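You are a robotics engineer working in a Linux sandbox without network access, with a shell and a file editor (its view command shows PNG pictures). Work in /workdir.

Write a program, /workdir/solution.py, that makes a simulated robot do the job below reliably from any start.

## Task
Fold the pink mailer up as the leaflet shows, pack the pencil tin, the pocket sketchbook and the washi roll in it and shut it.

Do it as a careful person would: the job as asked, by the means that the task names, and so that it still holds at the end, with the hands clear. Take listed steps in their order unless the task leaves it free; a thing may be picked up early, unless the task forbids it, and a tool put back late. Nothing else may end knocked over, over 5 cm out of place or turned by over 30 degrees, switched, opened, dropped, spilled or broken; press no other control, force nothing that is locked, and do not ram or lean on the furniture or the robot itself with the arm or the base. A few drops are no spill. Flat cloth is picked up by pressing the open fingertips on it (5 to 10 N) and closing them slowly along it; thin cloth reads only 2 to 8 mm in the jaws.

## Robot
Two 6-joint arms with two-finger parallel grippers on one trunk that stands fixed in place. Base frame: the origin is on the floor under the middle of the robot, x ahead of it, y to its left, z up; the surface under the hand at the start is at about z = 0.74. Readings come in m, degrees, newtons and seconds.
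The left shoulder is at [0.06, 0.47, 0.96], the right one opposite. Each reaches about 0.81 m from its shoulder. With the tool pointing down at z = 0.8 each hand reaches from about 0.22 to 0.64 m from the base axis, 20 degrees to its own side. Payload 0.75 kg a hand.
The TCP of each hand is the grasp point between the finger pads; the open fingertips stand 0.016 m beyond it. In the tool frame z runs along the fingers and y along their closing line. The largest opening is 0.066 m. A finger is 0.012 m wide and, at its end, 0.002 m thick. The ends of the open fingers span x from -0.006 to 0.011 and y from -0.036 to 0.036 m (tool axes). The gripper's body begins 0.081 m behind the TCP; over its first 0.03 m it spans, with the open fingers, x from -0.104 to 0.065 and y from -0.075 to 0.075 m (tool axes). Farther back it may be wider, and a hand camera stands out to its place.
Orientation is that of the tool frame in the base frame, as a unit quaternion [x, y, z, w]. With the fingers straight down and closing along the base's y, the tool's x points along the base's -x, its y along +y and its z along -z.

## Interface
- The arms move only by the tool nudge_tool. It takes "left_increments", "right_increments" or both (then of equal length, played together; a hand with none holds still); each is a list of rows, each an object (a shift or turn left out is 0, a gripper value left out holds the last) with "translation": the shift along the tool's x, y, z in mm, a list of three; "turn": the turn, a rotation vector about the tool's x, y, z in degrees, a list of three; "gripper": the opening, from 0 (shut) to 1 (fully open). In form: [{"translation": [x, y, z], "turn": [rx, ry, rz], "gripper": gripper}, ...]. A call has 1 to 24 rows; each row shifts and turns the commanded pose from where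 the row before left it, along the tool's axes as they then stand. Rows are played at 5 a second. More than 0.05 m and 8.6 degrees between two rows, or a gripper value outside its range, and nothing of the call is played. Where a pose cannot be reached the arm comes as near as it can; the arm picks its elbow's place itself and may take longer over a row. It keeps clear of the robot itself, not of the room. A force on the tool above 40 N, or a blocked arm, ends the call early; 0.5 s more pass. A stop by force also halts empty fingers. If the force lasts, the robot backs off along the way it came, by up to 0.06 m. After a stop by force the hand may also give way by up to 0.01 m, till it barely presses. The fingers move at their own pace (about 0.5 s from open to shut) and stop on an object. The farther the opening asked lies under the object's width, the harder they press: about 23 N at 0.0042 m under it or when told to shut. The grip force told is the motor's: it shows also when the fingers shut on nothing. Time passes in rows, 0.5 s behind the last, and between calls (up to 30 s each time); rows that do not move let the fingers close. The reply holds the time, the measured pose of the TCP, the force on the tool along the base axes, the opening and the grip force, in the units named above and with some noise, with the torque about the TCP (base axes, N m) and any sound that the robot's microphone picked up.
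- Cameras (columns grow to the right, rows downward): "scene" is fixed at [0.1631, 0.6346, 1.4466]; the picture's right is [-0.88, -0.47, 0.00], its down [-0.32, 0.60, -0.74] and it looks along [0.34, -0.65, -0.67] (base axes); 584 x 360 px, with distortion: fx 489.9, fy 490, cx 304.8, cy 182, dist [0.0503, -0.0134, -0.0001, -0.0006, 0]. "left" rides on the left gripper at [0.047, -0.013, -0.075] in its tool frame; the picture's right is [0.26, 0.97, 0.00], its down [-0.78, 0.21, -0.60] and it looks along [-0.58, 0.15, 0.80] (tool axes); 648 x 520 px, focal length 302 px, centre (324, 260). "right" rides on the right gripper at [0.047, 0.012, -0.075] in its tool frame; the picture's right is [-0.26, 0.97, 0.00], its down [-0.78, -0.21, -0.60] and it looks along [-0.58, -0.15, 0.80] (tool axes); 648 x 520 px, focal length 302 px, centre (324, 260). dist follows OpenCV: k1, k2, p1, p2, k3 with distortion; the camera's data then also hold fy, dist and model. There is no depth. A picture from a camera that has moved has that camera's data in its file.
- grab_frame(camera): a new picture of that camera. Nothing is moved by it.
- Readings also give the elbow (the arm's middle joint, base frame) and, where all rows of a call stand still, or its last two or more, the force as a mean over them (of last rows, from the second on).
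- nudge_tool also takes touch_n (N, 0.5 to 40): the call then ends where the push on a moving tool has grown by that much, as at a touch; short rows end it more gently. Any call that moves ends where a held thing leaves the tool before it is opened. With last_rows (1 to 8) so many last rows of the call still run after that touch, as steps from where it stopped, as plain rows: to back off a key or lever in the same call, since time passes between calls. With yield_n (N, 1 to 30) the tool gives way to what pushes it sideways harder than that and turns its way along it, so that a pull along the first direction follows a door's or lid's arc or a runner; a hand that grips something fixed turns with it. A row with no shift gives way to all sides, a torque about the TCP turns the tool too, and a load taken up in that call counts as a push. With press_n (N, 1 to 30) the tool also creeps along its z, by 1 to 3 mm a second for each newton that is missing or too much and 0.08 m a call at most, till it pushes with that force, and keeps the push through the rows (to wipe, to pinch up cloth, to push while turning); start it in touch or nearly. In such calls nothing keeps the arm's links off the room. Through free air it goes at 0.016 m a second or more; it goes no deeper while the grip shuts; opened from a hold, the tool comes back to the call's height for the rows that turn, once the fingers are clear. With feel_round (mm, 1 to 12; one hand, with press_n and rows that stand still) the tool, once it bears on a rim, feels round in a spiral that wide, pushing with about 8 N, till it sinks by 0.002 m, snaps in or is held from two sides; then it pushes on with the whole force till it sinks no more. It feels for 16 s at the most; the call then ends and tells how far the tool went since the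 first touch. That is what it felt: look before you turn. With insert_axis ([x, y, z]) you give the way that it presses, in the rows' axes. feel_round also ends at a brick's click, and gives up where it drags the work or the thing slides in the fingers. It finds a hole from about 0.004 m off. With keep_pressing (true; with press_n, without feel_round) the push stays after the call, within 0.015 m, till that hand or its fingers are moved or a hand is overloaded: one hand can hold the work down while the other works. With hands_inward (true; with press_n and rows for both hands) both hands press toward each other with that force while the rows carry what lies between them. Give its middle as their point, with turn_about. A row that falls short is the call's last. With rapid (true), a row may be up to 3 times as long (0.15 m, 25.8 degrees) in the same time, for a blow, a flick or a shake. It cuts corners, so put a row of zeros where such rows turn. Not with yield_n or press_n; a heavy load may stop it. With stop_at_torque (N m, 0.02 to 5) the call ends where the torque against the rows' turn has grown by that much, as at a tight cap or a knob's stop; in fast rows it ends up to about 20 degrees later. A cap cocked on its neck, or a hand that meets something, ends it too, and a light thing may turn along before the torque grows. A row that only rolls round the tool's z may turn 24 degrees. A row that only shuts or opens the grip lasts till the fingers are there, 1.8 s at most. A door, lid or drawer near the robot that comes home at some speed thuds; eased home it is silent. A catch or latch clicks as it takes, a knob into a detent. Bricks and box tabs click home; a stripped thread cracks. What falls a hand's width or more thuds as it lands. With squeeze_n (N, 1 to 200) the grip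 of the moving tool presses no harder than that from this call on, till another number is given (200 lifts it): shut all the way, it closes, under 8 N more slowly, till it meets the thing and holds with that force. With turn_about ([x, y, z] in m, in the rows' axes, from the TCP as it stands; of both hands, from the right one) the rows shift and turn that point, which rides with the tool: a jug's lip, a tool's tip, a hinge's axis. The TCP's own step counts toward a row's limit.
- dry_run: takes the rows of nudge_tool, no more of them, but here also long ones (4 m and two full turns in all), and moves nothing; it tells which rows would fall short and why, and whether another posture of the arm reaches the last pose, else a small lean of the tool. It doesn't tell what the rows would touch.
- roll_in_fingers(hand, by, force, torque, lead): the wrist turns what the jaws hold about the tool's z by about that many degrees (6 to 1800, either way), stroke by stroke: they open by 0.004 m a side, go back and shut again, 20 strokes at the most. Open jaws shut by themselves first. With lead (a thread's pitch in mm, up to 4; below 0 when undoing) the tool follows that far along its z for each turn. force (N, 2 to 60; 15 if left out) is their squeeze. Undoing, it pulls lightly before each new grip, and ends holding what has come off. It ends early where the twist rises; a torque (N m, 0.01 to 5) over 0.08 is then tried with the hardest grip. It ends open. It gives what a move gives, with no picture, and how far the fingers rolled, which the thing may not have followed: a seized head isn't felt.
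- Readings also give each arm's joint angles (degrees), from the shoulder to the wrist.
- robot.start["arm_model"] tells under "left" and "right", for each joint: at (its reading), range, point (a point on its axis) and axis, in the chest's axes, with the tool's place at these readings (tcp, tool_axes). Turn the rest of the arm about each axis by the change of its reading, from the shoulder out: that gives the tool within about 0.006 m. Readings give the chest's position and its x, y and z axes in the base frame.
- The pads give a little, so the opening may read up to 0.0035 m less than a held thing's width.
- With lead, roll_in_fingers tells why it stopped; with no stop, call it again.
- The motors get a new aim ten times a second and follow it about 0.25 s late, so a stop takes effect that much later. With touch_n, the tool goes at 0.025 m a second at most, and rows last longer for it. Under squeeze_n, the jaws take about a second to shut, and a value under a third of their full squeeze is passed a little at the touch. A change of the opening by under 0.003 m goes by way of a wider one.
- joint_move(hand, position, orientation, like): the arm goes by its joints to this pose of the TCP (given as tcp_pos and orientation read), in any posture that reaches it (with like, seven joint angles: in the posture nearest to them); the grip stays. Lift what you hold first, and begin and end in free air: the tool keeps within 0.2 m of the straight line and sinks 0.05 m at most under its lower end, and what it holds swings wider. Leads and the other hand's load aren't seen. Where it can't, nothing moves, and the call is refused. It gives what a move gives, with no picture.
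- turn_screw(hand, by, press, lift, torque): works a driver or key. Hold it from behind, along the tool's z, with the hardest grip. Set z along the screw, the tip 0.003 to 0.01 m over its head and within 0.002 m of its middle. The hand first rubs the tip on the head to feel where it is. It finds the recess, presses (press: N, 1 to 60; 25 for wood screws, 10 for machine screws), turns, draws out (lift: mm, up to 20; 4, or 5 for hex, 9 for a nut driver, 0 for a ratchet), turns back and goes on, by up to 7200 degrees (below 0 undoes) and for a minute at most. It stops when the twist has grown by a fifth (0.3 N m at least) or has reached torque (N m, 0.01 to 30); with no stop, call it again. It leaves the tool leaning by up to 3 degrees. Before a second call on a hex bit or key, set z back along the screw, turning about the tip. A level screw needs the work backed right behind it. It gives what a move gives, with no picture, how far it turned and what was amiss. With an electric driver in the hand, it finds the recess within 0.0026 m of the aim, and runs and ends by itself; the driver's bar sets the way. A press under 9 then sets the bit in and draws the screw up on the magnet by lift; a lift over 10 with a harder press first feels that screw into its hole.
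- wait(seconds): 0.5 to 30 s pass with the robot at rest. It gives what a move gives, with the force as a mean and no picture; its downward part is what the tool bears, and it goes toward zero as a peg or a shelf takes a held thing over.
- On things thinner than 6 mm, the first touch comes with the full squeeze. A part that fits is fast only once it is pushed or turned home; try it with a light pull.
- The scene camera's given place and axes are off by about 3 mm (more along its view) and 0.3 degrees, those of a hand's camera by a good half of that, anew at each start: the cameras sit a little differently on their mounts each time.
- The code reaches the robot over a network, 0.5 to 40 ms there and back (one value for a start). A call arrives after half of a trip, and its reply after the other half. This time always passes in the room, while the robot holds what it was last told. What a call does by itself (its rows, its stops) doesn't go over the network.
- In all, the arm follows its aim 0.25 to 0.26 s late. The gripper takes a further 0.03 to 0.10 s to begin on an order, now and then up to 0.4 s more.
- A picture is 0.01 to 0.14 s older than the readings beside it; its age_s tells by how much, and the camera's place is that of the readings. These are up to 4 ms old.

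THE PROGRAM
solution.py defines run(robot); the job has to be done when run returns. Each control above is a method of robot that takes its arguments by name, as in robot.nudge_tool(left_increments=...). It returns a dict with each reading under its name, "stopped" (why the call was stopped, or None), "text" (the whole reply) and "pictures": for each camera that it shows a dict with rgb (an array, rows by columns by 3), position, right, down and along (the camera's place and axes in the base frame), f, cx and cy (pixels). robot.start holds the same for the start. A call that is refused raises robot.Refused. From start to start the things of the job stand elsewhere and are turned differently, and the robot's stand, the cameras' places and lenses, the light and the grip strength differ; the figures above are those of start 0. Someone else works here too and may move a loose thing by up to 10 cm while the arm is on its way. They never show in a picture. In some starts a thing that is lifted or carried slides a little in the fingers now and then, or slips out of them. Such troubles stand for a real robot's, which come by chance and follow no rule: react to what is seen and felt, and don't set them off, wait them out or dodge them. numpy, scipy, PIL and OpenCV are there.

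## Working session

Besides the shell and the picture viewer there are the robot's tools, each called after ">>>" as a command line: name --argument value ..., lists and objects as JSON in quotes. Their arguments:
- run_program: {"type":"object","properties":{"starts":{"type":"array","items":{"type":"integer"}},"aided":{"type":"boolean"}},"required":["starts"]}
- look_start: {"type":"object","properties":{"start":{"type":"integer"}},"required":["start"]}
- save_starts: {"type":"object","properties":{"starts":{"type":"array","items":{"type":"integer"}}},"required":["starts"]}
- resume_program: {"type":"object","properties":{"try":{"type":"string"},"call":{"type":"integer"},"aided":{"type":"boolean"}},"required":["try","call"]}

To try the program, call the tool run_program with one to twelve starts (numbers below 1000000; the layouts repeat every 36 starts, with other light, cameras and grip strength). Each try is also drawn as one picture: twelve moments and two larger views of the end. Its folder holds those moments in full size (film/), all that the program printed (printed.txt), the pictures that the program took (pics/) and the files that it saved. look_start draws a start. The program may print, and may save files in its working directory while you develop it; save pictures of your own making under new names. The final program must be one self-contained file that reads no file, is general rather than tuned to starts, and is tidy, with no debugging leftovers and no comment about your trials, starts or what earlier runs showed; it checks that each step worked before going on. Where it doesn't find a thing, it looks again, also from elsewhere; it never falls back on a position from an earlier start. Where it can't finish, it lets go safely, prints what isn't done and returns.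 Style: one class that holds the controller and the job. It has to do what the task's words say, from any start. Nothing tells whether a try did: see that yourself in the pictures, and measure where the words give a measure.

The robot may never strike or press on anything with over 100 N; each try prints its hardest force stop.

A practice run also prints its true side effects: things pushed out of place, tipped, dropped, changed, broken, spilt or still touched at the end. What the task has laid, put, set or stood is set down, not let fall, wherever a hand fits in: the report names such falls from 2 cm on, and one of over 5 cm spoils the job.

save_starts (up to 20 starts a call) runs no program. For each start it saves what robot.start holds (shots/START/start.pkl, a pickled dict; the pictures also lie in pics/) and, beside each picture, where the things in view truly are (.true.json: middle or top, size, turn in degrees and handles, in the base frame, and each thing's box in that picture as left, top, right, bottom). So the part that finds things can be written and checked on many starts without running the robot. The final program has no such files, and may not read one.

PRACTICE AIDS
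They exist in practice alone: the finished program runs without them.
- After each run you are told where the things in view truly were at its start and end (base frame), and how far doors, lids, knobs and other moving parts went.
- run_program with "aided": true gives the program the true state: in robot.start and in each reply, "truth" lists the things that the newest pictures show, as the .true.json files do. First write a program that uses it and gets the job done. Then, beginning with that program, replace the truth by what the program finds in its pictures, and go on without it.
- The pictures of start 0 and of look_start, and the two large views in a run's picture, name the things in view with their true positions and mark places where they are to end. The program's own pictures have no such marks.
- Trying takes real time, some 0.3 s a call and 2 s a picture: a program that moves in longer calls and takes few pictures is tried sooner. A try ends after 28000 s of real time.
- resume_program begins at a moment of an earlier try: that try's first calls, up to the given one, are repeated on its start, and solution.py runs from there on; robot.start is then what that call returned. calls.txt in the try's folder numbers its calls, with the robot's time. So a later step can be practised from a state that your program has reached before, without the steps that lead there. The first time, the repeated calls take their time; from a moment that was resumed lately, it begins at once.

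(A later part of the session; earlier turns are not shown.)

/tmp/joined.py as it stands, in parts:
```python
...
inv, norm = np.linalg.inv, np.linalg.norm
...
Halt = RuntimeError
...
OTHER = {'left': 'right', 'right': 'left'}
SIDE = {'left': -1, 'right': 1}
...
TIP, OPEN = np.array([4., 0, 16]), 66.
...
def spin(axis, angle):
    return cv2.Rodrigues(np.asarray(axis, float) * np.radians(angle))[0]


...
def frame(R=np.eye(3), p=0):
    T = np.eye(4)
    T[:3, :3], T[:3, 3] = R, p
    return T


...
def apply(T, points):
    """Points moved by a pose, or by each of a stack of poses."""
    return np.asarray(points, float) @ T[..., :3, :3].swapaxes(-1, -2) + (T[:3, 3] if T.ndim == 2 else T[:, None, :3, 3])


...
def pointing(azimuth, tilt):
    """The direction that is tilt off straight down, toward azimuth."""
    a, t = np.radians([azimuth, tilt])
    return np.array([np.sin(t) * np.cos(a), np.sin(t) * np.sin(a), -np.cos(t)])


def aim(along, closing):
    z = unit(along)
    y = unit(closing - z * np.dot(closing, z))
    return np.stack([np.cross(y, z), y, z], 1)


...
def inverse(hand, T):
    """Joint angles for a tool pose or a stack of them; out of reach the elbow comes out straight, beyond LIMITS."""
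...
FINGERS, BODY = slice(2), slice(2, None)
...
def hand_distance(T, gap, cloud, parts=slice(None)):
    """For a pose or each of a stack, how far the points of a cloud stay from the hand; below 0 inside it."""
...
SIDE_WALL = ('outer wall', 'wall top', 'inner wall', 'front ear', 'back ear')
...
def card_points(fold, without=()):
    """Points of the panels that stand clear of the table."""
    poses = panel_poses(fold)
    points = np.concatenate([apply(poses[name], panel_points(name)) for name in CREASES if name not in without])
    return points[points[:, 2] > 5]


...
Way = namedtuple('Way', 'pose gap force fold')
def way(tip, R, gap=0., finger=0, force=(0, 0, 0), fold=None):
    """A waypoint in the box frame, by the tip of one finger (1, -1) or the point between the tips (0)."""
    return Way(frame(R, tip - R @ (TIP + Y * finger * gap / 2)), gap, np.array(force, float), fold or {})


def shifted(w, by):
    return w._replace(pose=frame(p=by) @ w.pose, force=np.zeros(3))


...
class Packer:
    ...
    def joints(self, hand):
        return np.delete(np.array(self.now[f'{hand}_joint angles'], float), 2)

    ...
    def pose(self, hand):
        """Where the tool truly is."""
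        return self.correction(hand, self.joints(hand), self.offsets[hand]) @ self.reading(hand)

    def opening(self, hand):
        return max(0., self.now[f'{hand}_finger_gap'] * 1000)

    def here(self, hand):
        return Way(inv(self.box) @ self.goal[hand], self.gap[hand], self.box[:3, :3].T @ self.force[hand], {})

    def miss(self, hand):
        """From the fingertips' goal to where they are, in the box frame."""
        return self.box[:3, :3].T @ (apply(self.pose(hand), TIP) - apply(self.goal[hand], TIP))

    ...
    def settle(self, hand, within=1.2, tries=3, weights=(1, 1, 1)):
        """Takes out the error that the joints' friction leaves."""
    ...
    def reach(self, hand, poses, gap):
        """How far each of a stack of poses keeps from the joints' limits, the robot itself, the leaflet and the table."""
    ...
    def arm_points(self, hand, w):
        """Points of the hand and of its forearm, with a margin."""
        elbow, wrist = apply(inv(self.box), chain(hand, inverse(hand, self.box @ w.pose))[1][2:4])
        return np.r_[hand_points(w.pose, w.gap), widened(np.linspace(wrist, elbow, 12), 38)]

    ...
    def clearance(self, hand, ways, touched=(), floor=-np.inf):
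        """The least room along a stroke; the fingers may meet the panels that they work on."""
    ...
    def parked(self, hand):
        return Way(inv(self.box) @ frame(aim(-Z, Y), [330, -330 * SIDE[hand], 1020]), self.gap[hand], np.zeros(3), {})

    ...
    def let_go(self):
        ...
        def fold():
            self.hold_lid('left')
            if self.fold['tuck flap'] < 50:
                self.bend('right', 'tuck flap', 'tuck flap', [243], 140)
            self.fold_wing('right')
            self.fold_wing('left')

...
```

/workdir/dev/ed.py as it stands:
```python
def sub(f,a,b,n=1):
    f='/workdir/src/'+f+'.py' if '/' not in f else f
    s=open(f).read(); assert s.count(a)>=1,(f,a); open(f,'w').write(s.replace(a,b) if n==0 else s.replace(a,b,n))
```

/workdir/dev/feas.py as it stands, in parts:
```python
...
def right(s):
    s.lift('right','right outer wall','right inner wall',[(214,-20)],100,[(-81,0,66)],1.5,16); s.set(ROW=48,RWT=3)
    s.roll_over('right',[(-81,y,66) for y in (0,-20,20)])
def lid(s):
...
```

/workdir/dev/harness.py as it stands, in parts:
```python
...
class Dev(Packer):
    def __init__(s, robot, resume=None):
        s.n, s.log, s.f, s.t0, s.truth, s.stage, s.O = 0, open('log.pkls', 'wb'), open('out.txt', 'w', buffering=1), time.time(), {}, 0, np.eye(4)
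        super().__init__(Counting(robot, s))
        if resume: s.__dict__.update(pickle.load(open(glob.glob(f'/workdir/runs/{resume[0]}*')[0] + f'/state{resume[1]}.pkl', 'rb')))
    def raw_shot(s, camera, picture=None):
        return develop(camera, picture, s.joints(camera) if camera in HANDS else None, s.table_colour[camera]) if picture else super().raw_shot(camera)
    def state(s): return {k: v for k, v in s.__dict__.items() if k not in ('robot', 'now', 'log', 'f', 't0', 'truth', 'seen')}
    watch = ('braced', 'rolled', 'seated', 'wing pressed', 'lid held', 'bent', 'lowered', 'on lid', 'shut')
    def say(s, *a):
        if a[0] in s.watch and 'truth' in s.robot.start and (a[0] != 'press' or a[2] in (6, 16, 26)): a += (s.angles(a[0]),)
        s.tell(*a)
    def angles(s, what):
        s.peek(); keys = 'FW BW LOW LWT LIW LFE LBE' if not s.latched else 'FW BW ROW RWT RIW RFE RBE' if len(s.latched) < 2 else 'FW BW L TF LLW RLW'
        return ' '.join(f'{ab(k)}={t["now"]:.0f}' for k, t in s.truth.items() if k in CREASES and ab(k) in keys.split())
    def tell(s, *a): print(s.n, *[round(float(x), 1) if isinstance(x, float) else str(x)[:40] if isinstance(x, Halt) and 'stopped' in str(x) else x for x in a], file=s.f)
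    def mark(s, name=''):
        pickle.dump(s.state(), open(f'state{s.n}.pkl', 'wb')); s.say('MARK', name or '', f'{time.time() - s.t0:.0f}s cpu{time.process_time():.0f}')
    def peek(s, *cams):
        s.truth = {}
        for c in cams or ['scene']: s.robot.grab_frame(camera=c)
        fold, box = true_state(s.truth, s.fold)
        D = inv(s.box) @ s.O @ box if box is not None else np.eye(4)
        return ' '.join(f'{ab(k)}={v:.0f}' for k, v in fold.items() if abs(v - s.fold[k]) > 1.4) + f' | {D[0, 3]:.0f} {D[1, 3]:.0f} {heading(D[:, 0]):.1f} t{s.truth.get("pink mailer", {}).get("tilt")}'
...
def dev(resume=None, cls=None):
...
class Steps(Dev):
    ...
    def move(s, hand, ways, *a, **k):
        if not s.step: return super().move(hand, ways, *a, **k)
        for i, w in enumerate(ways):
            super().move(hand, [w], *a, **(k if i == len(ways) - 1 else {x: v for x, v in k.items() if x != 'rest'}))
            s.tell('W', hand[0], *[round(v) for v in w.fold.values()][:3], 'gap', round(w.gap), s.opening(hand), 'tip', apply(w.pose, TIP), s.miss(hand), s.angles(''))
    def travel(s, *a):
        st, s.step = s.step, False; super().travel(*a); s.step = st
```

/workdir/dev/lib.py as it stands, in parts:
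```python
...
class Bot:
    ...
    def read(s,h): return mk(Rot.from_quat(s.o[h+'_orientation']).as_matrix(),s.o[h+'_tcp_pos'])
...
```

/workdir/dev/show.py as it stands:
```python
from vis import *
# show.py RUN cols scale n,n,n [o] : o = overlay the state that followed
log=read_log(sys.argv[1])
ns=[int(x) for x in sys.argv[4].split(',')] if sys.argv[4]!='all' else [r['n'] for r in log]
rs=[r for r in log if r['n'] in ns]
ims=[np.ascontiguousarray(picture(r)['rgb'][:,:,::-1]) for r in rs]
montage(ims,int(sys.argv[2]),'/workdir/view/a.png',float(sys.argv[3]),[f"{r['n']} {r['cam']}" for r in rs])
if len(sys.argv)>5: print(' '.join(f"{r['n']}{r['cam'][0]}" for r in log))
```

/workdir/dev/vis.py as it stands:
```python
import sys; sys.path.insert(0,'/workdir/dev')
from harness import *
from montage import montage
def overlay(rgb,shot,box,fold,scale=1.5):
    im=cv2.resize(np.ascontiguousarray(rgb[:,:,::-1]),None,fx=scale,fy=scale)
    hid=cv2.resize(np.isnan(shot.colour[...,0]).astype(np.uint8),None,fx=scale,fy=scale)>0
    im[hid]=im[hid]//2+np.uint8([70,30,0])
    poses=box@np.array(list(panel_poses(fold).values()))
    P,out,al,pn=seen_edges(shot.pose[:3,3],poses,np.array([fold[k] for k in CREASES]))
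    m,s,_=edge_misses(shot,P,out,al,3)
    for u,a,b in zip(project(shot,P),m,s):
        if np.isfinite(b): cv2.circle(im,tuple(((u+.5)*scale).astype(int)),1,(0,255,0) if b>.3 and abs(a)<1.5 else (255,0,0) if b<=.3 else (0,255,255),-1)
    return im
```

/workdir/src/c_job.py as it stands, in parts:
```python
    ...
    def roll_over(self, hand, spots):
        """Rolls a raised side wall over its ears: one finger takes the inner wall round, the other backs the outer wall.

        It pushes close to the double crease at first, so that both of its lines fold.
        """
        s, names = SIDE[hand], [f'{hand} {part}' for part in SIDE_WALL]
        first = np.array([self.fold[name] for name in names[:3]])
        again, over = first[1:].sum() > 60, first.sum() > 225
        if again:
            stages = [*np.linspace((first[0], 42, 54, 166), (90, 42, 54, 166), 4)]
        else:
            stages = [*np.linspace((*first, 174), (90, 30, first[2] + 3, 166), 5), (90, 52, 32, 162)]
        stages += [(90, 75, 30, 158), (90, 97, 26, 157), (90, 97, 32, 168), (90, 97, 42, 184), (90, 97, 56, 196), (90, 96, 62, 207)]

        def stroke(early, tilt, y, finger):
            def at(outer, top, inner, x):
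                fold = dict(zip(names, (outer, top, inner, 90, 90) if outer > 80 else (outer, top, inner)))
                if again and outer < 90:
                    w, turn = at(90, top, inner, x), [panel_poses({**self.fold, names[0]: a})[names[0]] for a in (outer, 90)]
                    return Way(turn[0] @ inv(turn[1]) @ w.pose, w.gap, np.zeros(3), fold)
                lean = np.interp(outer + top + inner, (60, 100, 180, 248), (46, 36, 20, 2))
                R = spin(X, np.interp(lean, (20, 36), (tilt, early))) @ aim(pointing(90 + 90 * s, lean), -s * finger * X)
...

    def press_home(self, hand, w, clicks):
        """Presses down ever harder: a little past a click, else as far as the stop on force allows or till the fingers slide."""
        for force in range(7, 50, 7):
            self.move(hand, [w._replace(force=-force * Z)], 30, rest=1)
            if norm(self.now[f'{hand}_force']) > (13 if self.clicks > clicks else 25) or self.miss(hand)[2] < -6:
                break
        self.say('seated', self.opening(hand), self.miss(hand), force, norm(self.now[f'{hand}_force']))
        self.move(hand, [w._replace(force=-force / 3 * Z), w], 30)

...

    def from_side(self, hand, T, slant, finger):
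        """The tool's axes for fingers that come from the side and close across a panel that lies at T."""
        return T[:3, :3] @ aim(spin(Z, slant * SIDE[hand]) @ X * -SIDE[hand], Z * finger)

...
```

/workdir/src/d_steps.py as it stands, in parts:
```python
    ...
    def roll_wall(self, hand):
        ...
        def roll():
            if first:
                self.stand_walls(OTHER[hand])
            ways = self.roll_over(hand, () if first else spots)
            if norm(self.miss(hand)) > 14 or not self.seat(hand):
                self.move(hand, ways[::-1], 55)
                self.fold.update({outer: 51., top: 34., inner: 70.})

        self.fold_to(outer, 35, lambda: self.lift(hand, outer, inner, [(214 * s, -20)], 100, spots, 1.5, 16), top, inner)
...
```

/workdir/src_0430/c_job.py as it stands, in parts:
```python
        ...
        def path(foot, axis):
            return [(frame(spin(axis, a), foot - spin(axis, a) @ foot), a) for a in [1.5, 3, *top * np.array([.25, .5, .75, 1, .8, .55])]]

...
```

>>> resume_program --try "112_start2" --call 402 --aided true

```text
start 2: the program ran to its end; ended at 748 s after 59 calls; force stops 0; side effects: none; picture: runs/114_start2/film.png
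truly, at the start (base frame, m): pink mailer middle [0.369, -0.168, 0.741], turned -103.0 degrees; pencil tin middle [0.519, 0.169, 0.754], turned -86.0 degrees; pink mailer inside top [0.373, -0.169, 0.743], turned -103.0 degrees; pocket sketchbook middle [0.365, 0.172, 0.754], turned -7.0 degrees; washi roll middle [0.443, 0.17, 0.754], turned -91.0 degrees; pink mailer back wall middle [0.45, -0.186, 0.741], turned to -0.0 degrees (shut 90.0, open 0.0); pink mailer left outer wall middle [0.395, -0.056, 0.741], turned to -0.0 degrees (shut 90.0, open 0.0); order board middle [0.443, 0.17, 0.745], turned -91.0 degrees; pink mailer left back ear middle [0.471, -0.086, 0.741], turned to 0.0 degrees (shut 90.0, open 0.0); pink mailer front wall middle [0.289, -0.149, 0.741], turned to 0.0 degrees (shut 90.0, open 0.0); pink mailer left wall top middle [0.402, -0.022, 0.741], turned to -0.0 degrees (shut 90.0, open 0.0); pink mailer left front ear middle [0.312, -0.05, 0.741], turned to -0.0 degrees (shut 90.0, open 0.0); pink mailer right outer wall middle [0.344, -0.28, 0.741], turned to -0.0 degrees (shut 90.0, open 0.0); pink mailer right back ear middle [0.426, -0.286, 0.741], turned to 0.0 degrees (shut 90.0, open 0.0); pink mailer left inner wall middle [0.41, 0.011, 0.741], turned to -0.0 degrees (shut 90.0, open 0.0); pink mailer lid middle [0.529, -0.204, 0.741], turned to -0.0 degrees (shut 90.0, open 0.0)
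truly, at the end (base frame, m): pink mailer middle [0.335, -0.056, 0.741], turned -88.0 degrees; pencil tin middle [0.519, 0.169, 0.754], turned -86.0 degrees; pink mailer inside top [0.339, -0.056, 0.743], turned -88.0 degrees; pocket sketchbook middle [0.365, 0.172, 0.754], turned -7.0 degrees; washi roll middle [0.443, 0.17, 0.754], turned -91.0 degrees; pink mailer left inner wall middle [0.331, 0.042, 0.808], turned to 64.4 degrees (shut 90.0, open 0.0); pink mailer left wall top middle [0.33, 0.07, 0.792], turned to 42.2 degrees (shut 90.0, open 0.0); pink mailer right lid wing middle [0.462, -0.145, 0.819], turned to 13.4 degrees (shut 90.0, open 0.0); pink mailer left lid wing middle [0.456, 0.044, 0.814], turned to 0.1 degrees (shut 90.0, open 0.0); pink mailer left back ear middle [0.375, 0.027, 0.778], turned to 87.8 degrees (shut 90.0, open 0.0); pink mailer left front ear middle [0.293, 0.024, 0.777], turned to 85.6 degrees (shut 90.0, open 0.0); pink mailer right back ear middle [0.381, -0.134, 0.778], turned to 88.8 degrees (shut 90.0, open 0.0); pink mailer left outer wall middle [0.331, 0.049, 0.765], turned to 47.9 degrees (shut 90.0, open 0.0); pink mailer right front ear middle [0.299, -0.138, 0.777], turned to 89.3 degrees (shut 90.0, open 0.0); pink mailer lid middle [0.46, -0.051, 0.814], turned to -49.3 degrees (shut 90.0, open 0.0); pink mailer back wall middle [0.399, -0.053, 0.771], turned to 66.3 degrees (shut 90.0, open 0.0)
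truly, parts that move: pink mailer back wall turns from 90 (shut) to 0 (open) degrees: -0 at the start, -0 to 92.5 on the way, 66.3 at the end; pink mailer left outer wall turns from 90 (shut) to 0 (open) degrees: -0 at the start, -0 to 90.4 on the way, 47.9 at the end; pink mailer left back ear turns from 90 (shut) to 0 (open) degrees: 0 at the start, 0 to 90.4 on the way, 87.8 at the end; pink mailer front wall turns from 90 (shut) to 0 (open) degrees: 0 at the start, 0 to 89.9 on the way, 72.5 at the end; pink mailer left wall top turns from 90 (shut) to 0 (open) degrees: -0 at the start, -0 to 78.5 on the way, 42.2 at the end; pink mailer left front ear turns from 90 (shut) to 0 (open) degrees: -0 at the start, -0 to 90.1 on the way, 85.6 at the end; pink mailer right outer wall turns from 90 (shut) to 0 (open) degrees: -0 at the start, -0 to 1.7 on the way, 0.8 at the end; pink mailer right back ear turns from 90 (shut) to 0 (open) degrees: 0 at the start, 0 to 93.7 on the way, 88.8 at the end
```

```bash
cd /workdir; ./o 114 | tail -19 | cut -c1-150; ./o 114 418 438 | grep "\. l" | cut -c1-120
```

```text
413 W l 40 -1 27 gap 13 13.0 tip [-153.3 0. 59.5] [1.3 -1.4 1.6] LIW=27 LWT=1 LOW=40 LBE=88 BW=92 LFE=86 FW=90
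415 W l 53 7 28 gap 13 13.0 tip [-134.5 0. 72. ] [1.4 -0.4 2.6] LIW=27 LWT=1 LOW=55 LBE=88 LFE=86 BW=92 FW=90
417 W l 65 15 29 gap 13 13.0 tip [-113.8 0.1 78.6] [-1. -0.6 -0.1] LIW=27 LWT=1 LOW=68 LBE=89 LFE=88 BW=92 FW=90
419 W l 78 22 30 gap 13 13.0 tip [-93.8 0.3 79.6] [-1.8 0.3 -1.6] LIW=28 LWT=2 LOW=82 LBE=89 LFE=89 BW=92 FW=90
421 W l 90 30 30 gap 20 19.3 tip [-78.6 0.8 74.7] [-3. 0.7 -3.4] LWT=21 LIW=48 LOW=90 LBE=90 LFE=90 BW=92 FW=90
423 W l 90 52 32 gap 19 20.5 tip [-78.2 0.9 69.1] [-0.9 0.7 -1.7] LWT=47 LIW=48 LOW=90 LBE=90 LFE=90 BW=92 FW=90
425 W l 90 75 30 gap 16 18.6 tip [-79.1 0.6 65.1] [-3.8 0.8 -3.4] LWT=78 LIW=51 LOW=86 LBE=89 LFE=89 BW=91 FW=89
427 W l 90 97 26 gap 15 18.6 tip [-79.6 0.4 61.9] [-3.5 0.8 0.5] LWT=78 LIW=52 LOW=86 LBE=89 LFE=89 BW=91 FW=89
429 W l 90 97 32 gap 23 24.4 tip [-75.2 0.5 54.2] [-2.5 1.2 -1.3] LWT=75 LIW=67 LOW=87 LBE=89 LFE=89 BW=91 FW=89
431 W l 90 97 42 gap 32 33.0 tip [-70.9 0.5 39.8] [-2.9 3.7 0.3] LWT=76 LIW=70 LOW=88 LBE=89 LFE=89 BW=91 FW=89
433 W l 90 97 56 gap 31 32.8 tip [-71.2 0.3 25.6] [-2.7 3.6 -0.1] LIW=82 LOW=88 LWT=77 LBE=89 LFE=89 BW=91 FW=89
435 W l 90 96 62 gap 32 32.8 tip [-70.9 0.2 14.1] [-5. 2.3 -3.7] LOW=89 LIW=91 LBE=89 LFE=89 LWT=75 BW=91 FW=89
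436 rolled 32.8 [-5. 2.3 -3.7] LOW=89 LIW=91 LBE=89 LFE=89 LWT=75 BW=91 FW=89
436 MARK rolled 34s
437 pinched 8.7 [1.4 0.7 -2.9]
442 seated 8.4 [-0.6 0.9 -2.5] 28 28.0 LOW=90 LIW=110 LBE=90 LFE=90 LWT=70 BW=91 FW=90
452 seated 0.0 [-3. 0.2 -0.7] 28 34.8 LIW=74 LWT=47 LBE=88 LFE=87 LOW=48 BW=92 FW=90
461 LOOK 1056/1281 (338,-57,-88) d(-0,-1,1) FW=73 BW=66 LFE=89(!86) LOW=88(!48) LWT=95(!42) RBE=90 err 0.1 0.3 0.2
461 MARK end 64s
418 . l 2 F [-3.4 4.4 2.5] ask [0. -1.5 -1.3] tip [-95.6 0.7 78. ] miss [-1.8 0.3 -1.6] gap 13.0 bias [-0.2 -0.2 -0.2]
420 . l 2 F [-3.5 9.1 4.9] ask [0.1 -2.2 -3.9] tip [-81.6 1.4 71.3] miss [-3. 0.7 -3.4] gap 19.3 bias [-0.2 -0.2 -0.2]
422 . l 2 F [-1. 3.4 6.9] ask [0. -0.6 -5.6] tip [-79.1 1.6 67.4] miss [-0.9 0.7 -1.7] gap 20.5 bias [-0.2 -0.2 -0.2]
424 . l 2 F [0.5 -1.7 17. ] ask [-0.1 1.9 -18.2] tip [-82.9 1.4 61.7] miss [-3.8 0.8 -3.4] gap 18.6 bias [-0.2 -0.2 -0.2
426 . l 1 F [-1.6 -2.5 20.5] ask [-0.1 4.5 -17.9] tip [-83. 1.2 62.4] miss [-3.5 0.8 0.5] gap 18.6 bias [-0.2 -0.2 -0.2]
428 . l 1 F [-2.6 3.1 5.3] ask [-0.1 2.6 -3.2] tip [-77.7 1.8 52.8] miss [-2.5 1.2 -1.3] gap 24.4 bias [-0.2 -0.2 -0.2]
430 . l 2 F [-3.3 3.3 3.4] ask [-0. 1.8 -1.6] tip [-73.8 4.3 40.1] miss [-2.9 3.7 0.3] gap 33.0 bias [-0.2 -0.2 -0.2]
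432 . l 2 F [-1.6 4.2 2.4] ask [-0. 1.6 -0.8] tip [-73.9 3.9 25.5] miss [-2.7 3.6 -0.1] gap 32.8 bias [-0.2 -0.2 -0.2]
434 . l 3 F [-2.7 4.3 2.7] ask [-0. 1.4 -3.6] tip [-76. 2.4 10.3] miss [-5. 2.3 -3.7] gap 32.8 bias [-0.2 -0.2 -0.2]
437 . l 9 F [4.6 -11.4 -7.6] ask [0. 0. 0.] tip [-78.6 0.8 13.1] miss [1.4 0.7 -2.9] gap 8.7 bias [-0.2 -0.2 -0.2]
438 . l 2 F [-0.5 3.1 7.2] ask [0. 0. -7.] tip [-79.1 0.9 10.6] miss [-0.4 0.7 -2.5] gap 8.4 bias [-0.2 -0.2 -0.2]
```

```bash
cd /workdir/dev; python - <<'E'
from ed import sub
sub('c_job', """(90, 75, 30, 158), (90, 97, 26, 157), (90, 97, 32, 168), (90, 97, 42, 184),""", """(90, 75, 30, 158), (90, 97, 26, 157), (90, 97, 32, 168), (90, 97, 42, 184),""")
sub('c_job', """                down = 11 if x < 160 else 3 * (x > 200)
                w = way(point, R, gap, finger, T[:3, 2] * (90 / (x - 146) if outer > 80 else 2) - Z * down, fold)
""", """                force = (-5 * s, 0, -17) if x < 160 else T[:3, 2] * (90 / (x - 146) if outer > 80 else 2) - Z * 3 * (x > 200)
                w = way(point, R, gap, finger, force, fold)
""")
E
cd ..; ./r 112_start2 402 "s.step=True; s.roll_over('left',()); s.mark('rolled'); s.step=False; s.seat('left'); s.let_go(); s.look()" Steps
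```

```text
(no output)
```

>>> resume_program --try "112_start2" --call 402 --aided true

```text
start 2: the program ran to its end; ended at 747 s after 58 calls; force stops 0; side effects: none; picture: runs/115_start2/film.png
truly, at the start (base frame, m): pink mailer middle [0.369, -0.168, 0.741], turned -103.0 degrees; pencil tin middle [0.519, 0.169, 0.754], turned -86.0 degrees; pink mailer inside top [0.373, -0.169, 0.743], turned -103.0 degrees; pocket sketchbook middle [0.365, 0.172, 0.754], turned -7.0 degrees; washi roll middle [0.443, 0.17, 0.754], turned -91.0 degrees; pink mailer back wall middle [0.45, -0.186, 0.741], turned to -0.0 degrees (shut 90.0, open 0.0); pink mailer left outer wall middle [0.395, -0.056, 0.741], turned to -0.0 degrees (shut 90.0, open 0.0); order board middle [0.443, 0.17, 0.745], turned -91.0 degrees; pink mailer left back ear middle [0.471, -0.086, 0.741], turned to 0.0 degrees (shut 90.0, open 0.0); pink mailer front wall middle [0.289, -0.149, 0.741], turned to 0.0 degrees (shut 90.0, open 0.0); pink mailer left wall top middle [0.402, -0.022, 0.741], turned to -0.0 degrees (shut 90.0, open 0.0); pink mailer left front ear middle [0.312, -0.05, 0.741], turned to -0.0 degrees (shut 90.0, open 0.0); pink mailer right outer wall middle [0.344, -0.28, 0.741], turned to -0.0 degrees (shut 90.0, open 0.0); pink mailer right back ear middle [0.426, -0.286, 0.741], turned to 0.0 degrees (shut 90.0, open 0.0); pink mailer left inner wall middle [0.41, 0.011, 0.741], turned to -0.0 degrees (shut 90.0, open 0.0); pink mailer lid middle [0.529, -0.204, 0.741], turned to -0.0 degrees (shut 90.0, open 0.0)
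truly, at the end (base frame, m): pink mailer middle [0.336, -0.056, 0.741], turned -88.0 degrees; pencil tin middle [0.519, 0.169, 0.754], turned -86.0 degrees; pink mailer inside top [0.34, -0.056, 0.743], turned -88.0 degrees; pocket sketchbook middle [0.365, 0.172, 0.754], turned -7.0 degrees; washi roll middle [0.443, 0.17, 0.754], turned -91.0 degrees; pink mailer left inner wall middle [0.333, 0.039, 0.806], turned to 63.8 degrees (shut 90.0, open 0.0); pink mailer left wall top middle [0.332, 0.069, 0.792], turned to 48.2 degrees (shut 90.0, open 0.0); pink mailer right lid wing middle [0.462, -0.147, 0.819], turned to 13.4 degrees (shut 90.0, open 0.0); pink mailer left front ear middle [0.294, 0.024, 0.777], turned to 85.6 degrees (shut 90.0, open 0.0); pink mailer left back ear middle [0.376, 0.026, 0.778], turned to 87.8 degrees (shut 90.0, open 0.0); pink mailer left lid wing middle [0.457, 0.043, 0.814], turned to 0.1 degrees (shut 90.0, open 0.0); pink mailer right back ear middle [0.381, -0.135, 0.778], turned to 88.8 degrees (shut 90.0, open 0.0); pink mailer left outer wall middle [0.332, 0.048, 0.765], turned to 48.1 degrees (shut 90.0, open 0.0); pink mailer right front ear middle [0.3, -0.138, 0.777], turned to 89.3 degrees (shut 90.0, open 0.0); pink mailer lid middle [0.46, -0.052, 0.814], turned to -49.3 degrees (shut 90.0, open 0.0); pink mailer back wall middle [0.4, -0.054, 0.771], turned to 66.3 degrees (shut 90.0, open 0.0)
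truly, parts that move: pink mailer back wall turns from 90 (shut) to 0 (open) degrees: -0 at the start, -0 to 92.5 on the way, 66.3 at the end; pink mailer left outer wall turns from 90 (shut) to 0 (open) degrees: -0 at the start, -0 to 90.4 on the way, 48.1 at the end; pink mailer left back ear turns from 90 (shut) to 0 (open) degrees: 0 at the start, 0 to 90.2 on the way, 87.8 at the end; pink mailer front wall turns from 90 (shut) to 0 (open) degrees: 0 at the start, 0 to 89.8 on the way, 72.5 at the end; pink mailer left wall top turns from 90 (shut) to 0 (open) degrees: -0 at the start, -0 to 87.3 on the way, 48.2 at the end; pink mailer left front ear turns from 90 (shut) to 0 (open) degrees: -0 at the start, -0 to 90.1 on the way, 85.6 at the end; pink mailer right outer wall turns from 90 (shut) to 0 (open) degrees: -0 at the start, -0 to 0.8 on the way, 0.7 at the end; pink mailer right back ear turns from 90 (shut) to 0 (open) degrees: 0 at the start, 0 to 93.5 on the way, 88.8 at the end
```

```bash
cd /workdir; ./o 115 | tail -16 | cut -c1-150; ./o 115 422 455 | grep "\. l" | cut -c1-110
```

```text
419 W l 78 22 30 gap 13 13.0 tip [-93.8 0.3 79.6] [-1.3 0.3 -1.7] LIW=28 LWT=2 LOW=83 LBE=89 LFE=89 BW=92 FW=90
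421 W l 90 30 30 gap 20 19.5 tip [-78.6 0.8 74.7] [-2.9 0.2 -3.2] LWT=20 LIW=49 LOW=90 LBE=90 LFE=90 BW=92 FW=90
423 W l 90 52 32 gap 19 20.2 tip [-78.2 0.9 69.1] [-0.7 0.5 -1.5] LWT=45 LIW=50 LOW=90 LBE=90 LFE=90 BW=92 FW=90
425 W l 90 75 30 gap 16 17.7 tip [-79.1 0.6 65.1] [1.4 -5.1 -11.7] LWT=86 LOW=88 LIW=65 LFE=89 LBE=89 BW=91 FW=89
427 W l 90 97 26 gap 15 17.4 tip [-79.6 0.4 61.9] [0.7 -10.7 -14.7] LWT=87 LOW=89 LIW=78 LFE=89 LBE=89 BW=91 FW=89
429 W l 90 97 32 gap 23 23.8 tip [-75.2 0.5 54.2] [-1.8 -5.5 -6.5] LWT=85 LOW=89 LIW=67 LFE=89 LBE=89 BW=91 FW=89
431 W l 90 97 42 gap 32 31.9 tip [-70.9 0.5 39.8] [-4.2 2.1 -1.5] LWT=84 LIW=67 LOW=88 LBE=89 LFE=89 BW=91 FW=89
433 W l 90 97 56 gap 31 31.9 tip [-71.2 0.3 25.6] [-2.3 3.2 -0.5] LIW=73 LOW=89 LWT=85 LBE=89 LFE=89 BW=91 FW=89
435 W l 90 96 62 gap 32 31.9 tip [-70.9 0.2 14.1] [-4.8 1.7 -3.4] LOW=89 LIW=79 LBE=89 LFE=89 LWT=86 BW=91 FW=89
436 rolled 31.9 [-4.8 1.7 -3.4] LOW=89 LIW=79 LBE=89 LFE=89 LWT=86 BW=91 FW=89
436 MARK rolled 39s
437 pinched 8.3 [1.2 0.7 -3.4]
441 seated 8.3 [-0.2 1.1 -0.8] 21 26.6 LOW=90 LIW=110 LBE=90 LFE=90 LWT=70 BW=91 FW=90
451 seated 0.0 [-2.1 0.4 -0.6] 28 33.9 LIW=70 LWT=51 LBE=88 LFE=87 LOW=48 BW=92 FW=90
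460 LOOK 1131/1358 (339,-57,-88) d(0,-1,0) FW=73 BW=66 LFE=89(!86) LOW=87(!48) LWT=105(!48) LIW=71(!64) RBE=90 err 0.1 0.2 -0.2
460 MARK end 64s
422 . l 2 F [-1.3 5.2 8.3] ask [0. -0.6 -5.6] tip [-78.9 1.3 67.6] miss [-0.7 0.5 -1.5] gap 20.2 bias [-0.2 -0
424 . l 1 F [2.1 -1.9 5.3] ask [0.1 -5. -17. ] tip [-77.8 -4.5 53.4] miss [1.4 -5.1 -11.7] gap 17.7 bias [-0.2
426 . l 1 F [0.6 0.8 3.9] ask [0.1 -5. -17. ] tip [-78.8 -10.3 47.1] miss [0.7 -10.7 -14.7] gap 17.4 bias [-0.
428 . l 1 F [-3.5 3.3 1.4] ask [-0.1 2.6 -3.2] tip [-77. -5. 47.7] miss [-1.8 -5.5 -6.5] gap 23.8 bias [-0.2 -
430 . l 2 F [-2.8 3.6 3. ] ask [-0. 1.8 -1.6] tip [-75.1 2.6 38.3] miss [-4.2 2.1 -1.5] gap 31.9 bias [-0.2 -0
432 . l 2 F [-2.5 4. 2.9] ask [-0. 1.6 -0.8] tip [-73.5 3.5 25.1] miss [-2.3 3.2 -0.5] gap 31.9 bias [-0.2 -0.
434 . l 3 F [-1.9 4.3 2.1] ask [-0. 1.4 -3.6] tip [-75.8 1.8 10.7] miss [-4.8 1.7 -3.4] gap 31.9 bias [-0.2 -0
437 . l 9 F [4.5 -9.9 -1.1] ask [0. 0. 0.] tip [-78.8 0.9 12.6] miss [1.2 0.7 -3.4] gap 8.3 bias [-0.2 -0.2 -0
438 . l 2 F [-2. 3.9 9.2] ask [0. 0. -7.] tip [-78.9 1. 11.8] miss [-0.1 0.9 -0.8] gap 8.3 bias [-0.2 -0.2 -0.
439 . l 2 F [-1.6 4.3 18. ] ask [0. 0. -14.] tip [-79. 1.2 11.8] miss [-0.2 1. -0.8] gap 8.3 bias [-0.2 -0.2 -
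440 . l 2 F [-0.5 -0.5 26.6] ask [0. 0. -21.] tip [-79. 1.3 11.8] miss [-0.2 1.1 -0.8] gap 8.3 bias [-0.2 -0.2
442 . l 2 F [-3.4 5.5 2.7] ask [0. 0. 0.] tip [-78.8 1.1 11.6] miss [0. 1. -1.] gap 8.3 bias [-0.2 -0.2 -0.2]
443 . l 3 F [1.5 -4.2 -3.5] ask [0. 0. 0.] tip [-76.7 2.1 17.8] miss [2.1 1.9 1.8] gap 28.0 bias [-0.2 -0.2 -0
444 . l 8 F [-1.4 1.6 2.1] ask [0. 0. 0.] tip [-78.1 0.4 72.5] miss [-2.8 0.3 -1.5] gap 0.0 bias [-0.2 -0.2 -0
445 . l 1 F [-2.6 6. 1. ] ask [0. 0. 0.] tip [-73.6 1.7 73.3] miss [1.7 1.6 -0.7] gap 0.0 bias [-0.2 -0.2 -0.2
446 . l 1 F [3.5 -7.2 -2.1] ask [0. 0. 0.] tip [-75.7 1.2 73.2] miss [-0.4 1. -0.8] gap 0.0 bias [-0.2 -0.2 -0
447 . l 2 F [-1.4 2.1 13.2] ask [0. 0. -7.] tip [-77.1 0.5 67.4] miss [-1.8 0.3 -0.6] gap 0.0 bias [-0.2 -0.2 
448 . l 2 F [-0.9 -0.8 22.4] ask [0. 0. -14.] tip [-77. 0.5 67.4] miss [-1.8 0.3 -0.6] gap 0.0 bias [-0.2 -0.2
449 . l 2 F [1. 2.7 23.8] ask [0. 0. -21.] tip [-77.2 0.5 67.5] miss [-2. 0.3 -0.5] gap 0.0 bias [-0.2 -0.2 -0
450 . l 2 F [1.1 1.4 33.9] ask [0. 0. -28.] tip [-77.3 0.6 67.4] miss [-2.1 0.4 -0.6] gap 0.0 bias [-0.2 -0.2 
452 . l 2 F [-2.9 4.2 8.8] ask [0. 0. 0.] tip [-77. 0.5 67.4] miss [-1.7 0.3 -0.6] gap 0.0 bias [-0.2 -0.2 -0.
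453 . l 3 F [1.3 -0.4 -4. ] ask [0. 0. 0.] tip [-75.6 0.4 98.3] miss [-0.3 0.3 0.3] gap 0.0 bias [-0.2 -0.2 -0
```

```bash
cd /workdir; cat > solution.py <<'E'
import sys; sys.path.insert(0,'/workdir/dev')
from harness import *
def job(s):
    hand='left'; sg=-1
    R0=s.here(hand).pose[:3,:3]; s.tell('R',R0[:,0]*100,R0[:,2]*100, s.joints(hand))
    up=aim(-Z,X*np.sign(R0[0,1]))
    tilt=38 if R0[1,0]>0 else 18
    def at(y,z,t,gap): return way(np.array([80*sg,y,z]),spin(X,t)@up,gap)
    ws=[at(0,18,14,14),at(20,24,(14+tilt)/2,14),at(39,24,tilt,14)]
    s.tell('room',s.reach(hand,np.array([w.pose for w in ws]),14), inverse(hand,s.box@ws[-1].pose))
    s.move(hand,ws,40); s.settle(hand,1.5,2); s.mark('tilted')
    s.move(hand,[ws[-1]._replace(gap=0)],rest=6,squeeze_n=8)
    s.tell('P',s.opening(hand),s.miss(hand),s.angles(''))
    for z,f in (20,6),(16,7),(12,8),(9,9),(9,16),(9,22):
        s.move(hand,[at(39,z,tilt,0)._replace(force=-f*Z)],20,rest=1)
        s.tell('W',z,f,s.opening(hand),apply(inv(s.box)@s.pose(hand),TIP),np.array(s.now[hand+'_force']),np.array(s.now[hand+'_moment'])*10,s.angles(''))
        if s.clicks or apply(inv(s.box)@s.pose(hand),TIP)[2]<7: break
    s.peek('scene','left','right')
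run=dev(('115_start2',436))(job)
E
```

```text
(no output)
```

>>> resume_program --try "115_start2" --call 436 --aided true

```text
start 2: the program ran to its end; ended at 735 s after 18 calls; force stops 0; side effects: parcel is still touched; parcel left inner is still touched; parcel right front ear is still touched; parcel right back ear is still touched; parcel left side is still touched; picture: runs/116_start2/film.png
truly, at the start (base frame, m): pink mailer middle [0.369, -0.168, 0.741], turned -103.0 degrees; pencil tin middle [0.519, 0.169, 0.754], turned -86.0 degrees; pink mailer inside top [0.373, -0.169, 0.743], turned -103.0 degrees; pocket sketchbook middle [0.365, 0.172, 0.754], turned -7.0 degrees; washi roll middle [0.443, 0.17, 0.754], turned -91.0 degrees; pink mailer back wall middle [0.45, -0.186, 0.741], turned to -0.0 degrees (shut 90.0, open 0.0); pink mailer left outer wall middle [0.395, -0.056, 0.741], turned to -0.0 degrees (shut 90.0, open 0.0); order board middle [0.443, 0.17, 0.745], turned -91.0 degrees; pink mailer left back ear middle [0.471, -0.086, 0.741], turned to 0.0 degrees (shut 90.0, open 0.0); pink mailer front wall middle [0.289, -0.149, 0.741], turned to 0.0 degrees (shut 90.0, open 0.0); pink mailer left wall top middle [0.402, -0.022, 0.741], turned to -0.0 degrees (shut 90.0, open 0.0); pink mailer left front ear middle [0.312, -0.05, 0.741], turned to -0.0 degrees (shut 90.0, open 0.0); pink mailer right outer wall middle [0.344, -0.28, 0.741], turned to -0.0 degrees (shut 90.0, open 0.0); pink mailer right back ear middle [0.426, -0.286, 0.741], turned to 0.0 degrees (shut 90.0, open 0.0); pink mailer left inner wall middle [0.41, 0.011, 0.741], turned to -0.0 degrees (shut 90.0, open 0.0); pink mailer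 lid middle [0.529, -0.204, 0.741], turned to -0.0 degrees (shut 90.0, open 0.0)
truly, at the end (base frame, m): pink mailer middle [0.358, -0.049, 0.741], turned -101.0 degrees; pencil tin middle [0.519, 0.169, 0.754], turned -86.0 degrees; pink mailer inside top [0.362, -0.049, 0.743], turned -101.0 degrees; pocket sketchbook middle [0.365, 0.172, 0.754], turned -7.0 degrees; washi roll middle [0.443, 0.17, 0.754], turned -91.0 degrees; pink mailer left outer wall middle [0.375, 0.033, 0.773], turned to 90.1 degrees (shut 90.0, open 0.0); pink mailer left inner wall middle [0.373, 0.027, 0.776], turned to 110.6 degrees (shut 90.0, open 0.0); pink mailer left front ear middle [0.346, 0.035, 0.771], turned to 89.6 degrees (shut 90.0, open 0.0); pink mailer right back ear middle [0.37, -0.137, 0.771], turned to 79.7 degrees (shut 90.0, open 0.0); pink mailer left wall top middle [0.374, 0.03, 0.806], turned to 69.4 degrees (shut 90.0, open 0.0); pink mailer right front ear middle [0.312, -0.129, 0.771], turned to 70.0 degrees (shut 90.0, open 0.0); pink mailer right outer wall middle [0.336, -0.161, 0.742], turned to 1.0 degrees (shut 90.0, open 0.0); pink mailer right wall top middle [0.329, -0.196, 0.743], turned to 1.2 degrees (shut 90.0, open 0.0); pink mailer right lid wing middle [0.423, -0.158, 0.841], turned to 13.3 degrees (shut 90.0, open 0.0); pink mailer back wall middle [0.408, -0.059, 0.773], turned to 91.4 degrees (shut 90.0, open 0.0); pink mailer front wall middle [0.308, -0.039, 0.773], turned to 90.2 degrees (shut 90.0, open 0.0)
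truly, parts that move: pink mailer back wall turns from 90 (shut) to 0 (open) degrees: -0 at the start, -0 to 92.5 on the way, 91.4 at the end; pink mailer left outer wall turns from 90 (shut) to 0 (open) degrees: -0 at the start, -0 to 90.4 on the way, 90.1 at the end; pink mailer left back ear turns from 90 (shut) to 0 (open) degrees: 0 at the start, 0 to 90.2 on the way, 89.6 at the end; pink mailer front wall turns from 90 (shut) to 0 (open) degrees: 0 at the start, 0 to 90.2 on the way, 90.2 at the end; pink mailer left wall top turns from 90 (shut) to 0 (open) degrees: -0 at the start, -0 to 87.3 on the way, 69.4 at the end; pink mailer left front ear turns from 90 (shut) to 0 (open) degrees: -0 at the start, -0 to 90.1 on the way, 89.6 at the end; pink mailer right outer wall turns from 90 (shut) to 0 (open) degrees: -0 at the start, -0 to 4.9 on the way, 1 at the end; pink mailer right back ear turns from 90 (shut) to 0 (open) degrees: 0 at the start, 0 to 93.3 on the way, 79.7 at the end
```

```bash
cd /workdir; ./o 116 | cut -c1-170
```

```text
436 R [0. -96.1 -27.6] [3.5 27.5 -96.1] [63.6 45. 79.9 -19.9 49.6 76. ]
439 MARK tilted 3s
441 P 11.7 [-1.2 3.4 0.7] LOW=90 LIW=110 LBE=90 LFE=90 LWT=70 BW=91 FW=89
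443 W 20 6 11.6 [-82.2 43.6 18.6] [-1. 1.1 3.4] [0. 0.4 -0.8] LOW=90 LIW=110 LBE=90 LFE=90 LWT=70 BW=91 FW=90
445 W 16 7 12.1 [-82.7 43.7 14.9] [-1.8 3.5 6.7] [-3.4 1.9 -3.7] LOW=90 LIW=110 LBE=90 LFE=90 LWT=70 BW=91 FW=90
447 W 12 8 12.8 [-83.2 44.1 12.8] [-5.4 9.6 10.9] [-5.8 0.5 -5. ] LOW=90 LIW=110 LBE=90 LFE=90 LWT=70 BW=91 FW=90
449 W 9 9 12.6 [-83. 44.6 10.2] [-4.7 7. 13.2] [-4. 3.6 -4.4] LOW=90 LIW=110 LBE=90 LFE=90 LWT=70 BW=91 FW=90
451 W 9 16 12.7 [-83.1 44.6 5. ] [2.3 -2.1 11.5] [-2.9 2.5 -3.6] LOW=90 LIW=111 LBE=90 LFE=90 LWT=69 BW=91 FW=90
454 MARK end 16s
```

```bash
cd /workdir/dev; python show.py 116 3 1 452,453,454; grep -n "hold\|brace" ../src_bak_090/c_job.py | head -0; sed -n 281,300p ../src_bak_090/c_job.py
```

```text
        self.move({hand: [pinch._replace(gap=0)]}, rest=2, squeeze_n=3)
        self.say('released', self.opening(hand), self.miss(hand))
        press = shifted(press, X * self.miss(hand)[0])
        self.travel(far, shifted(press, 12 * Z - 60 * press.pose[:3, 2]))
        for off in 0, -3, 3:
            if self.clicks > clicks:
                break
            over = shifted(press, Z * 9 + X * s * off)
            self.move({far: [over]}, 50)
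            self.settle(far, 1.2, 3, (1, .3, 0))
            for force in 6, 11, 16, 21, 26:
                self.move({far: [shifted(over, -10 * Z)._replace(force=force * (s * .2 * X - Z))]}, 25, rest=1)
                self.say('press', off, force, self.miss(far))
                if self.clicks > clicks and force > 15 or self.miss(far)[2] < -7:
                    break
            self.move({far: [over]}, 40)
        self.move({far: [shifted(press, 12 * Z - 60 * press.pose[:3, 2])]})
        self.move({hand: [pinch._replace(gap=26)]}, rest=2, squeeze_n=200)
        self.move({hand: [shifted(pinch, -60 * pinch.pose[:3, 2])._replace(gap=26)]})
        self.fold.update(zip(names, (90, 82, 98, 90, 90) if self.clicks > clicks else (55, 45, 58)))
```

View /workdir/view/a.png

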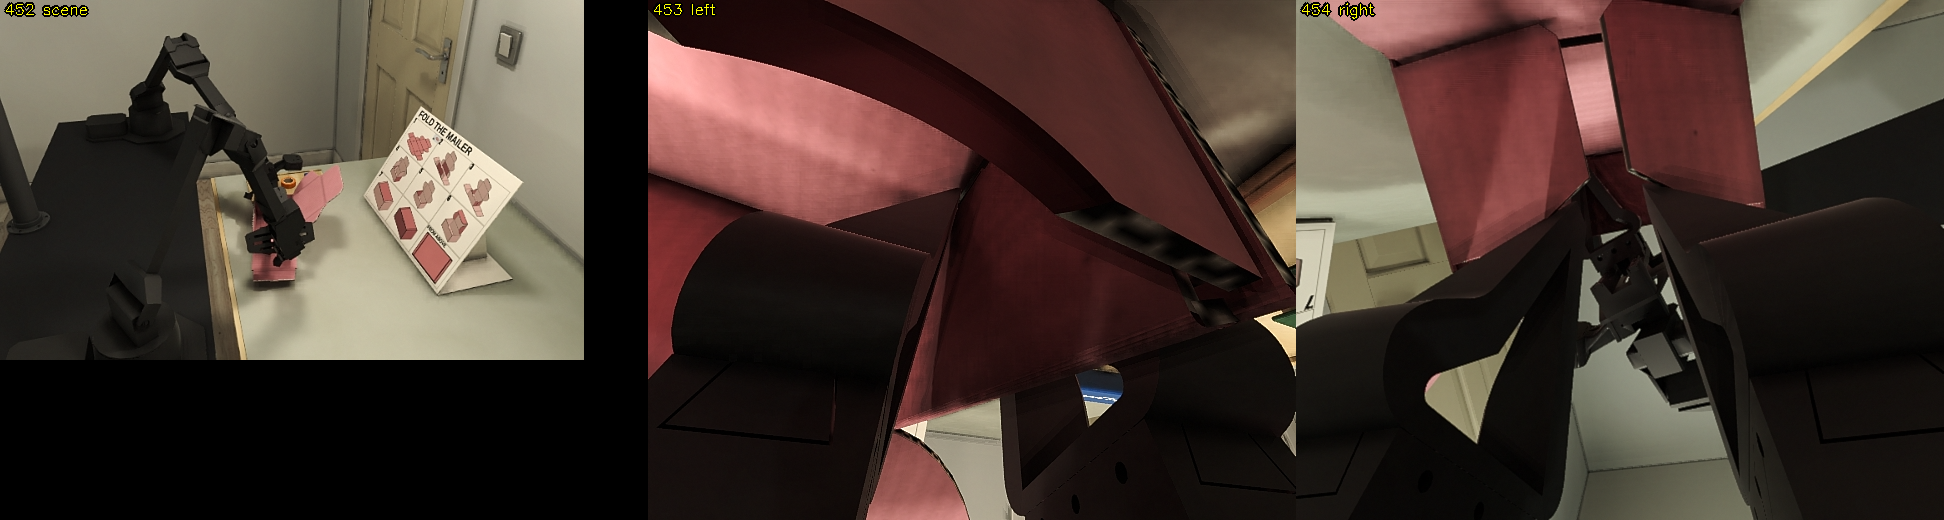

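```bash
cd /workdir/dev; python - <<'E'
from ed import sub
s=open('/workdir/src/c_job.py').read()
a,b=s.index('    def press_home('),s.index('    def from_side(')
s=s[:a]+'''    def pinch_and_press(self, hand):
        """A pinch of the rolled wall that leans to the front, and a pose for the other hand's fingertips on its ridge."""
        s, far, names = SIDE[hand], OTHER[hand], tuple(f'{hand} {part}' for part in SIDE_WALL)
        upright = aim(-Z, X * np.sign(self.here(hand).pose[0, 1]))
        alongs = [pointing(90 - s * (90 - azimuth), tilt) for tilt in (24, 32, 16, 40) for azimuth in (-15, -30, 0, -45)]
        turns = [aim(along, np.cross(along, spin(Z, yaw) @ X)) for along in alongs for yaw in (0, 180, 25, -25, 155, 205)]
        presses = np.array([way(np.array([76 * s, y, 68.5]), R).pose for R in turns for y in (24, 36, 12)])
        room = np.min([self.reach(far, presses, 0), self.reach(far, presses @ frame(p=-45 * Z), 0),
                       hand_distance(presses, 0, card_points(self.fold), BODY) - 5,
                       hand_distance(presses, 0, card_points(self.fold, names), FINGERS) + 2], 0)
        options = []
        for tilt, y in itertools.product((32, 24, 40, 46), (0, -8, 8)):
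            pinch = way(np.array([80 * s, y, 32]), spin(X, tilt) @ upright)
            free = np.minimum(room, min(8, self.clearance(hand, [pinch._replace(gap=20)], names) + 4))
            for sunk, allowed in (0, 0), (45, 6):
                apart_by = hand_distance(frame(p=-sunk * Z) @ presses[free > -6], 0, self.arm_points(hand, pinch))
                free[free > -6] = np.minimum(free[free > -6], apart_by + allowed)
            options.append((free.max(), pinch, Way(presses[free.argmax()], 0., np.zeros(3), {})))
        free, pinch, press = max(options, key=lambda option: option[0])
        if free <= -6:
            raise Halt(f'no room to press the {names[1]}')
        self.say('seat', free, apply(pinch.pose, TIP), pinch.pose[:3, 2] * 100, apply(press.pose, TIP), press.pose[:3, 2] * 100, press.pose[:3, 0] * 100)
        return pinch, press

    def press_home(self, hand, w):
        """Presses on a ridge ever harder, and then a little to either side of it, till a tab clicks."""
        clicks, along = self.clicks, -SIDE[hand] * X
        self.travel(hand, shifted(w, 12 * Z - 60 * w.pose[:3, 2]))
        for off in 0, -3, 3:
            over = shifted(w, Z * 9 + along * off)
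            self.move(hand, [over], 50)
            self.settle(hand, 1.2, 3, (1, .3, 0))
            for force in range(6, 36, 5):
                self.move(hand, [shifted(over, -10 * Z)._replace(force=force * (.2 * along - Z))], 25, rest=1)
                if norm(self.now[f'{hand}_force']) > (14 if self.clicks > clicks else 27) or self.miss(hand)[2] < -7:
                    break
            self.say('seated', off, force, norm(self.now[f'{hand}_force']), self.miss(hand))
            self.move(hand, [over], 40)
            if self.clicks > clicks:
                break
        self.move(hand, [shifted(w, 12 * Z - 60 * w.pose[:3, 2])])

    def seat(self, hand):
        """Pinches the rolled wall, which brings its tab over the slot, while the other hand presses it home; tells if it was pinched."""
        clicks, (pinch, press) = self.clicks, self.pinch_and_press(hand)
        self.move(hand, [shifted(pinch, -SIDE[hand] * 5 * X)._replace(gap=22)], 40)
        self.move(hand, [pinch], 10, rest=4, squeeze_n=22)
        self.say('pinched', self.opening(hand), self.miss(hand))
        pinched = 6.5 < self.opening(hand) < 12
        if pinched:
            self.let_go()
            self.move(hand, [pinch], rest=2, squeeze_n=3)
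            self.say('released', self.opening(hand), self.miss(hand))
            self.press_home(OTHER[hand], shifted(press, X * self.miss(hand)[0]))
        self.move(hand, [pinch._replace(gap=26)], rest=2, squeeze_n=200)
        if self.clicks > clicks:
            self.latched.append(hand)
            self.fold.update(zip([f'{hand} {part}' for part in SIDE_WALL], (90, 86, 94, 90, 90)))
            self.move(hand, [shifted(pinch, -60 * pinch.pose[:3, 2])._replace(gap=26)])
        elif pinched:
            self.travel(OTHER[hand], self.parked(OTHER[hand]))

'''+s[b:]
s=s.replace("; tells if it was pinched.",".")
open('/workdir/src/c_job.py','w').write(s)
sub('c_job', """            stages = [*np.linspace((first[0], 42, 54, 166), (90, 42, 54, 166), 4)]
        else:
            stages = [*np.linspace((*first, 174), (90, 30, first[2] + 3, 166), 5), (90, 52, 32, 162)]
        stages += [(90, 75, 30, 158), (90, 97, 26, 157), (90, 97, 32, 168), (90, 97, 42, 184), (90, 97, 56, 196), (90, 96, 62, 207)]
""", """            stages = [*np.linspace((first[0], 42, 60, 176), (90, 42, 60, 176), 4)]
        else:
            stages = [*np.linspace((*first, 174), (90, 30, first[2] + 3, 166), 5), (90, 48, 32, 166), (90, 62, 40, 169)]
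        stages += [(90, 68, 54, 178), (90, 74, 68, 190), (90, 78, 78, 198)]
""")
sub('c_job', """                force = (-5 * s, 0, -17) if x < 160 else T[:3, 2] * (90 / (x - 146) if outer > 80 else 2) - Z * 3 * (x > 200)
                w = way(point, R, gap, finger, force, fold)
""", """                w = way(point, R, gap, finger, T[:3, 2] * (100 / (x - 146) if outer > 80 else 2), fold)
""")
sub('d_steps', """            if norm(self.miss(hand)) > 14 or not self.seat(hand):
                self.move(hand, ways[::-1], 55)
                self.fold.update({outer: 51., top: 34., inner: 70.})
""", """            if norm(self.miss(hand)) < 14:
                self.seat(hand)
            if hand not in self.latched:
                self.move(hand, ways[::-1], 55)
                self.fold.update({outer: 51., top: 38., inner: 66.})
""")
E
sed -i "s/watch = ('braced', 'rolled', 'seated',/watch = ('braced', 'rolled', 'seated', 'released',/" harness.py
sed -i "s/    s.roll_over('left',())$/    s.roll_over('left',()); s.pinch_and_press('left')/; s/    s.roll_over('right',\[(-81,y,66) for y in (0,-20,20)\])$/&; s.pinch_and_press('right')/" feas.py
python feas.py left,right "[(345,-50,-90,600),(340,0,-90,600),(330,-50,-90,560),(345,-100,-90,600),(320,0,-90,560),(360,-20,-86,600),(340,-30,-94,600)]"; cd ..; ./r 112_start2 402 "s.roll_over('left',()); s.mark('rolled'); s.seat('left'); s.let_go(); s.look(); s.go(8)"
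```

```text
['left', 'right'] ['1.2', '2.1']
345 -50 -90 600 : 10,0,-2,10,10,-1 | 5,5,3
340 0 -90 600 : 10,-2,-2,10,10,-1 | 5,5,4
330 -50 -90 560 : 10,-1,-2,10,10,-1 | 5,5,4
345 -100 -90 600 : 10,0,-2,10,10,-1 | 5,5,-0
320 0 -90 560 : 10,-2,-2,10,10,-1 | 5,5,4
360 -20 -86 600 : 10,0,-2,10,10,-1 | 5,5,4
340 -30 -94 600 : 10,-2,-2,10,10,-1 | 5,5,4
```

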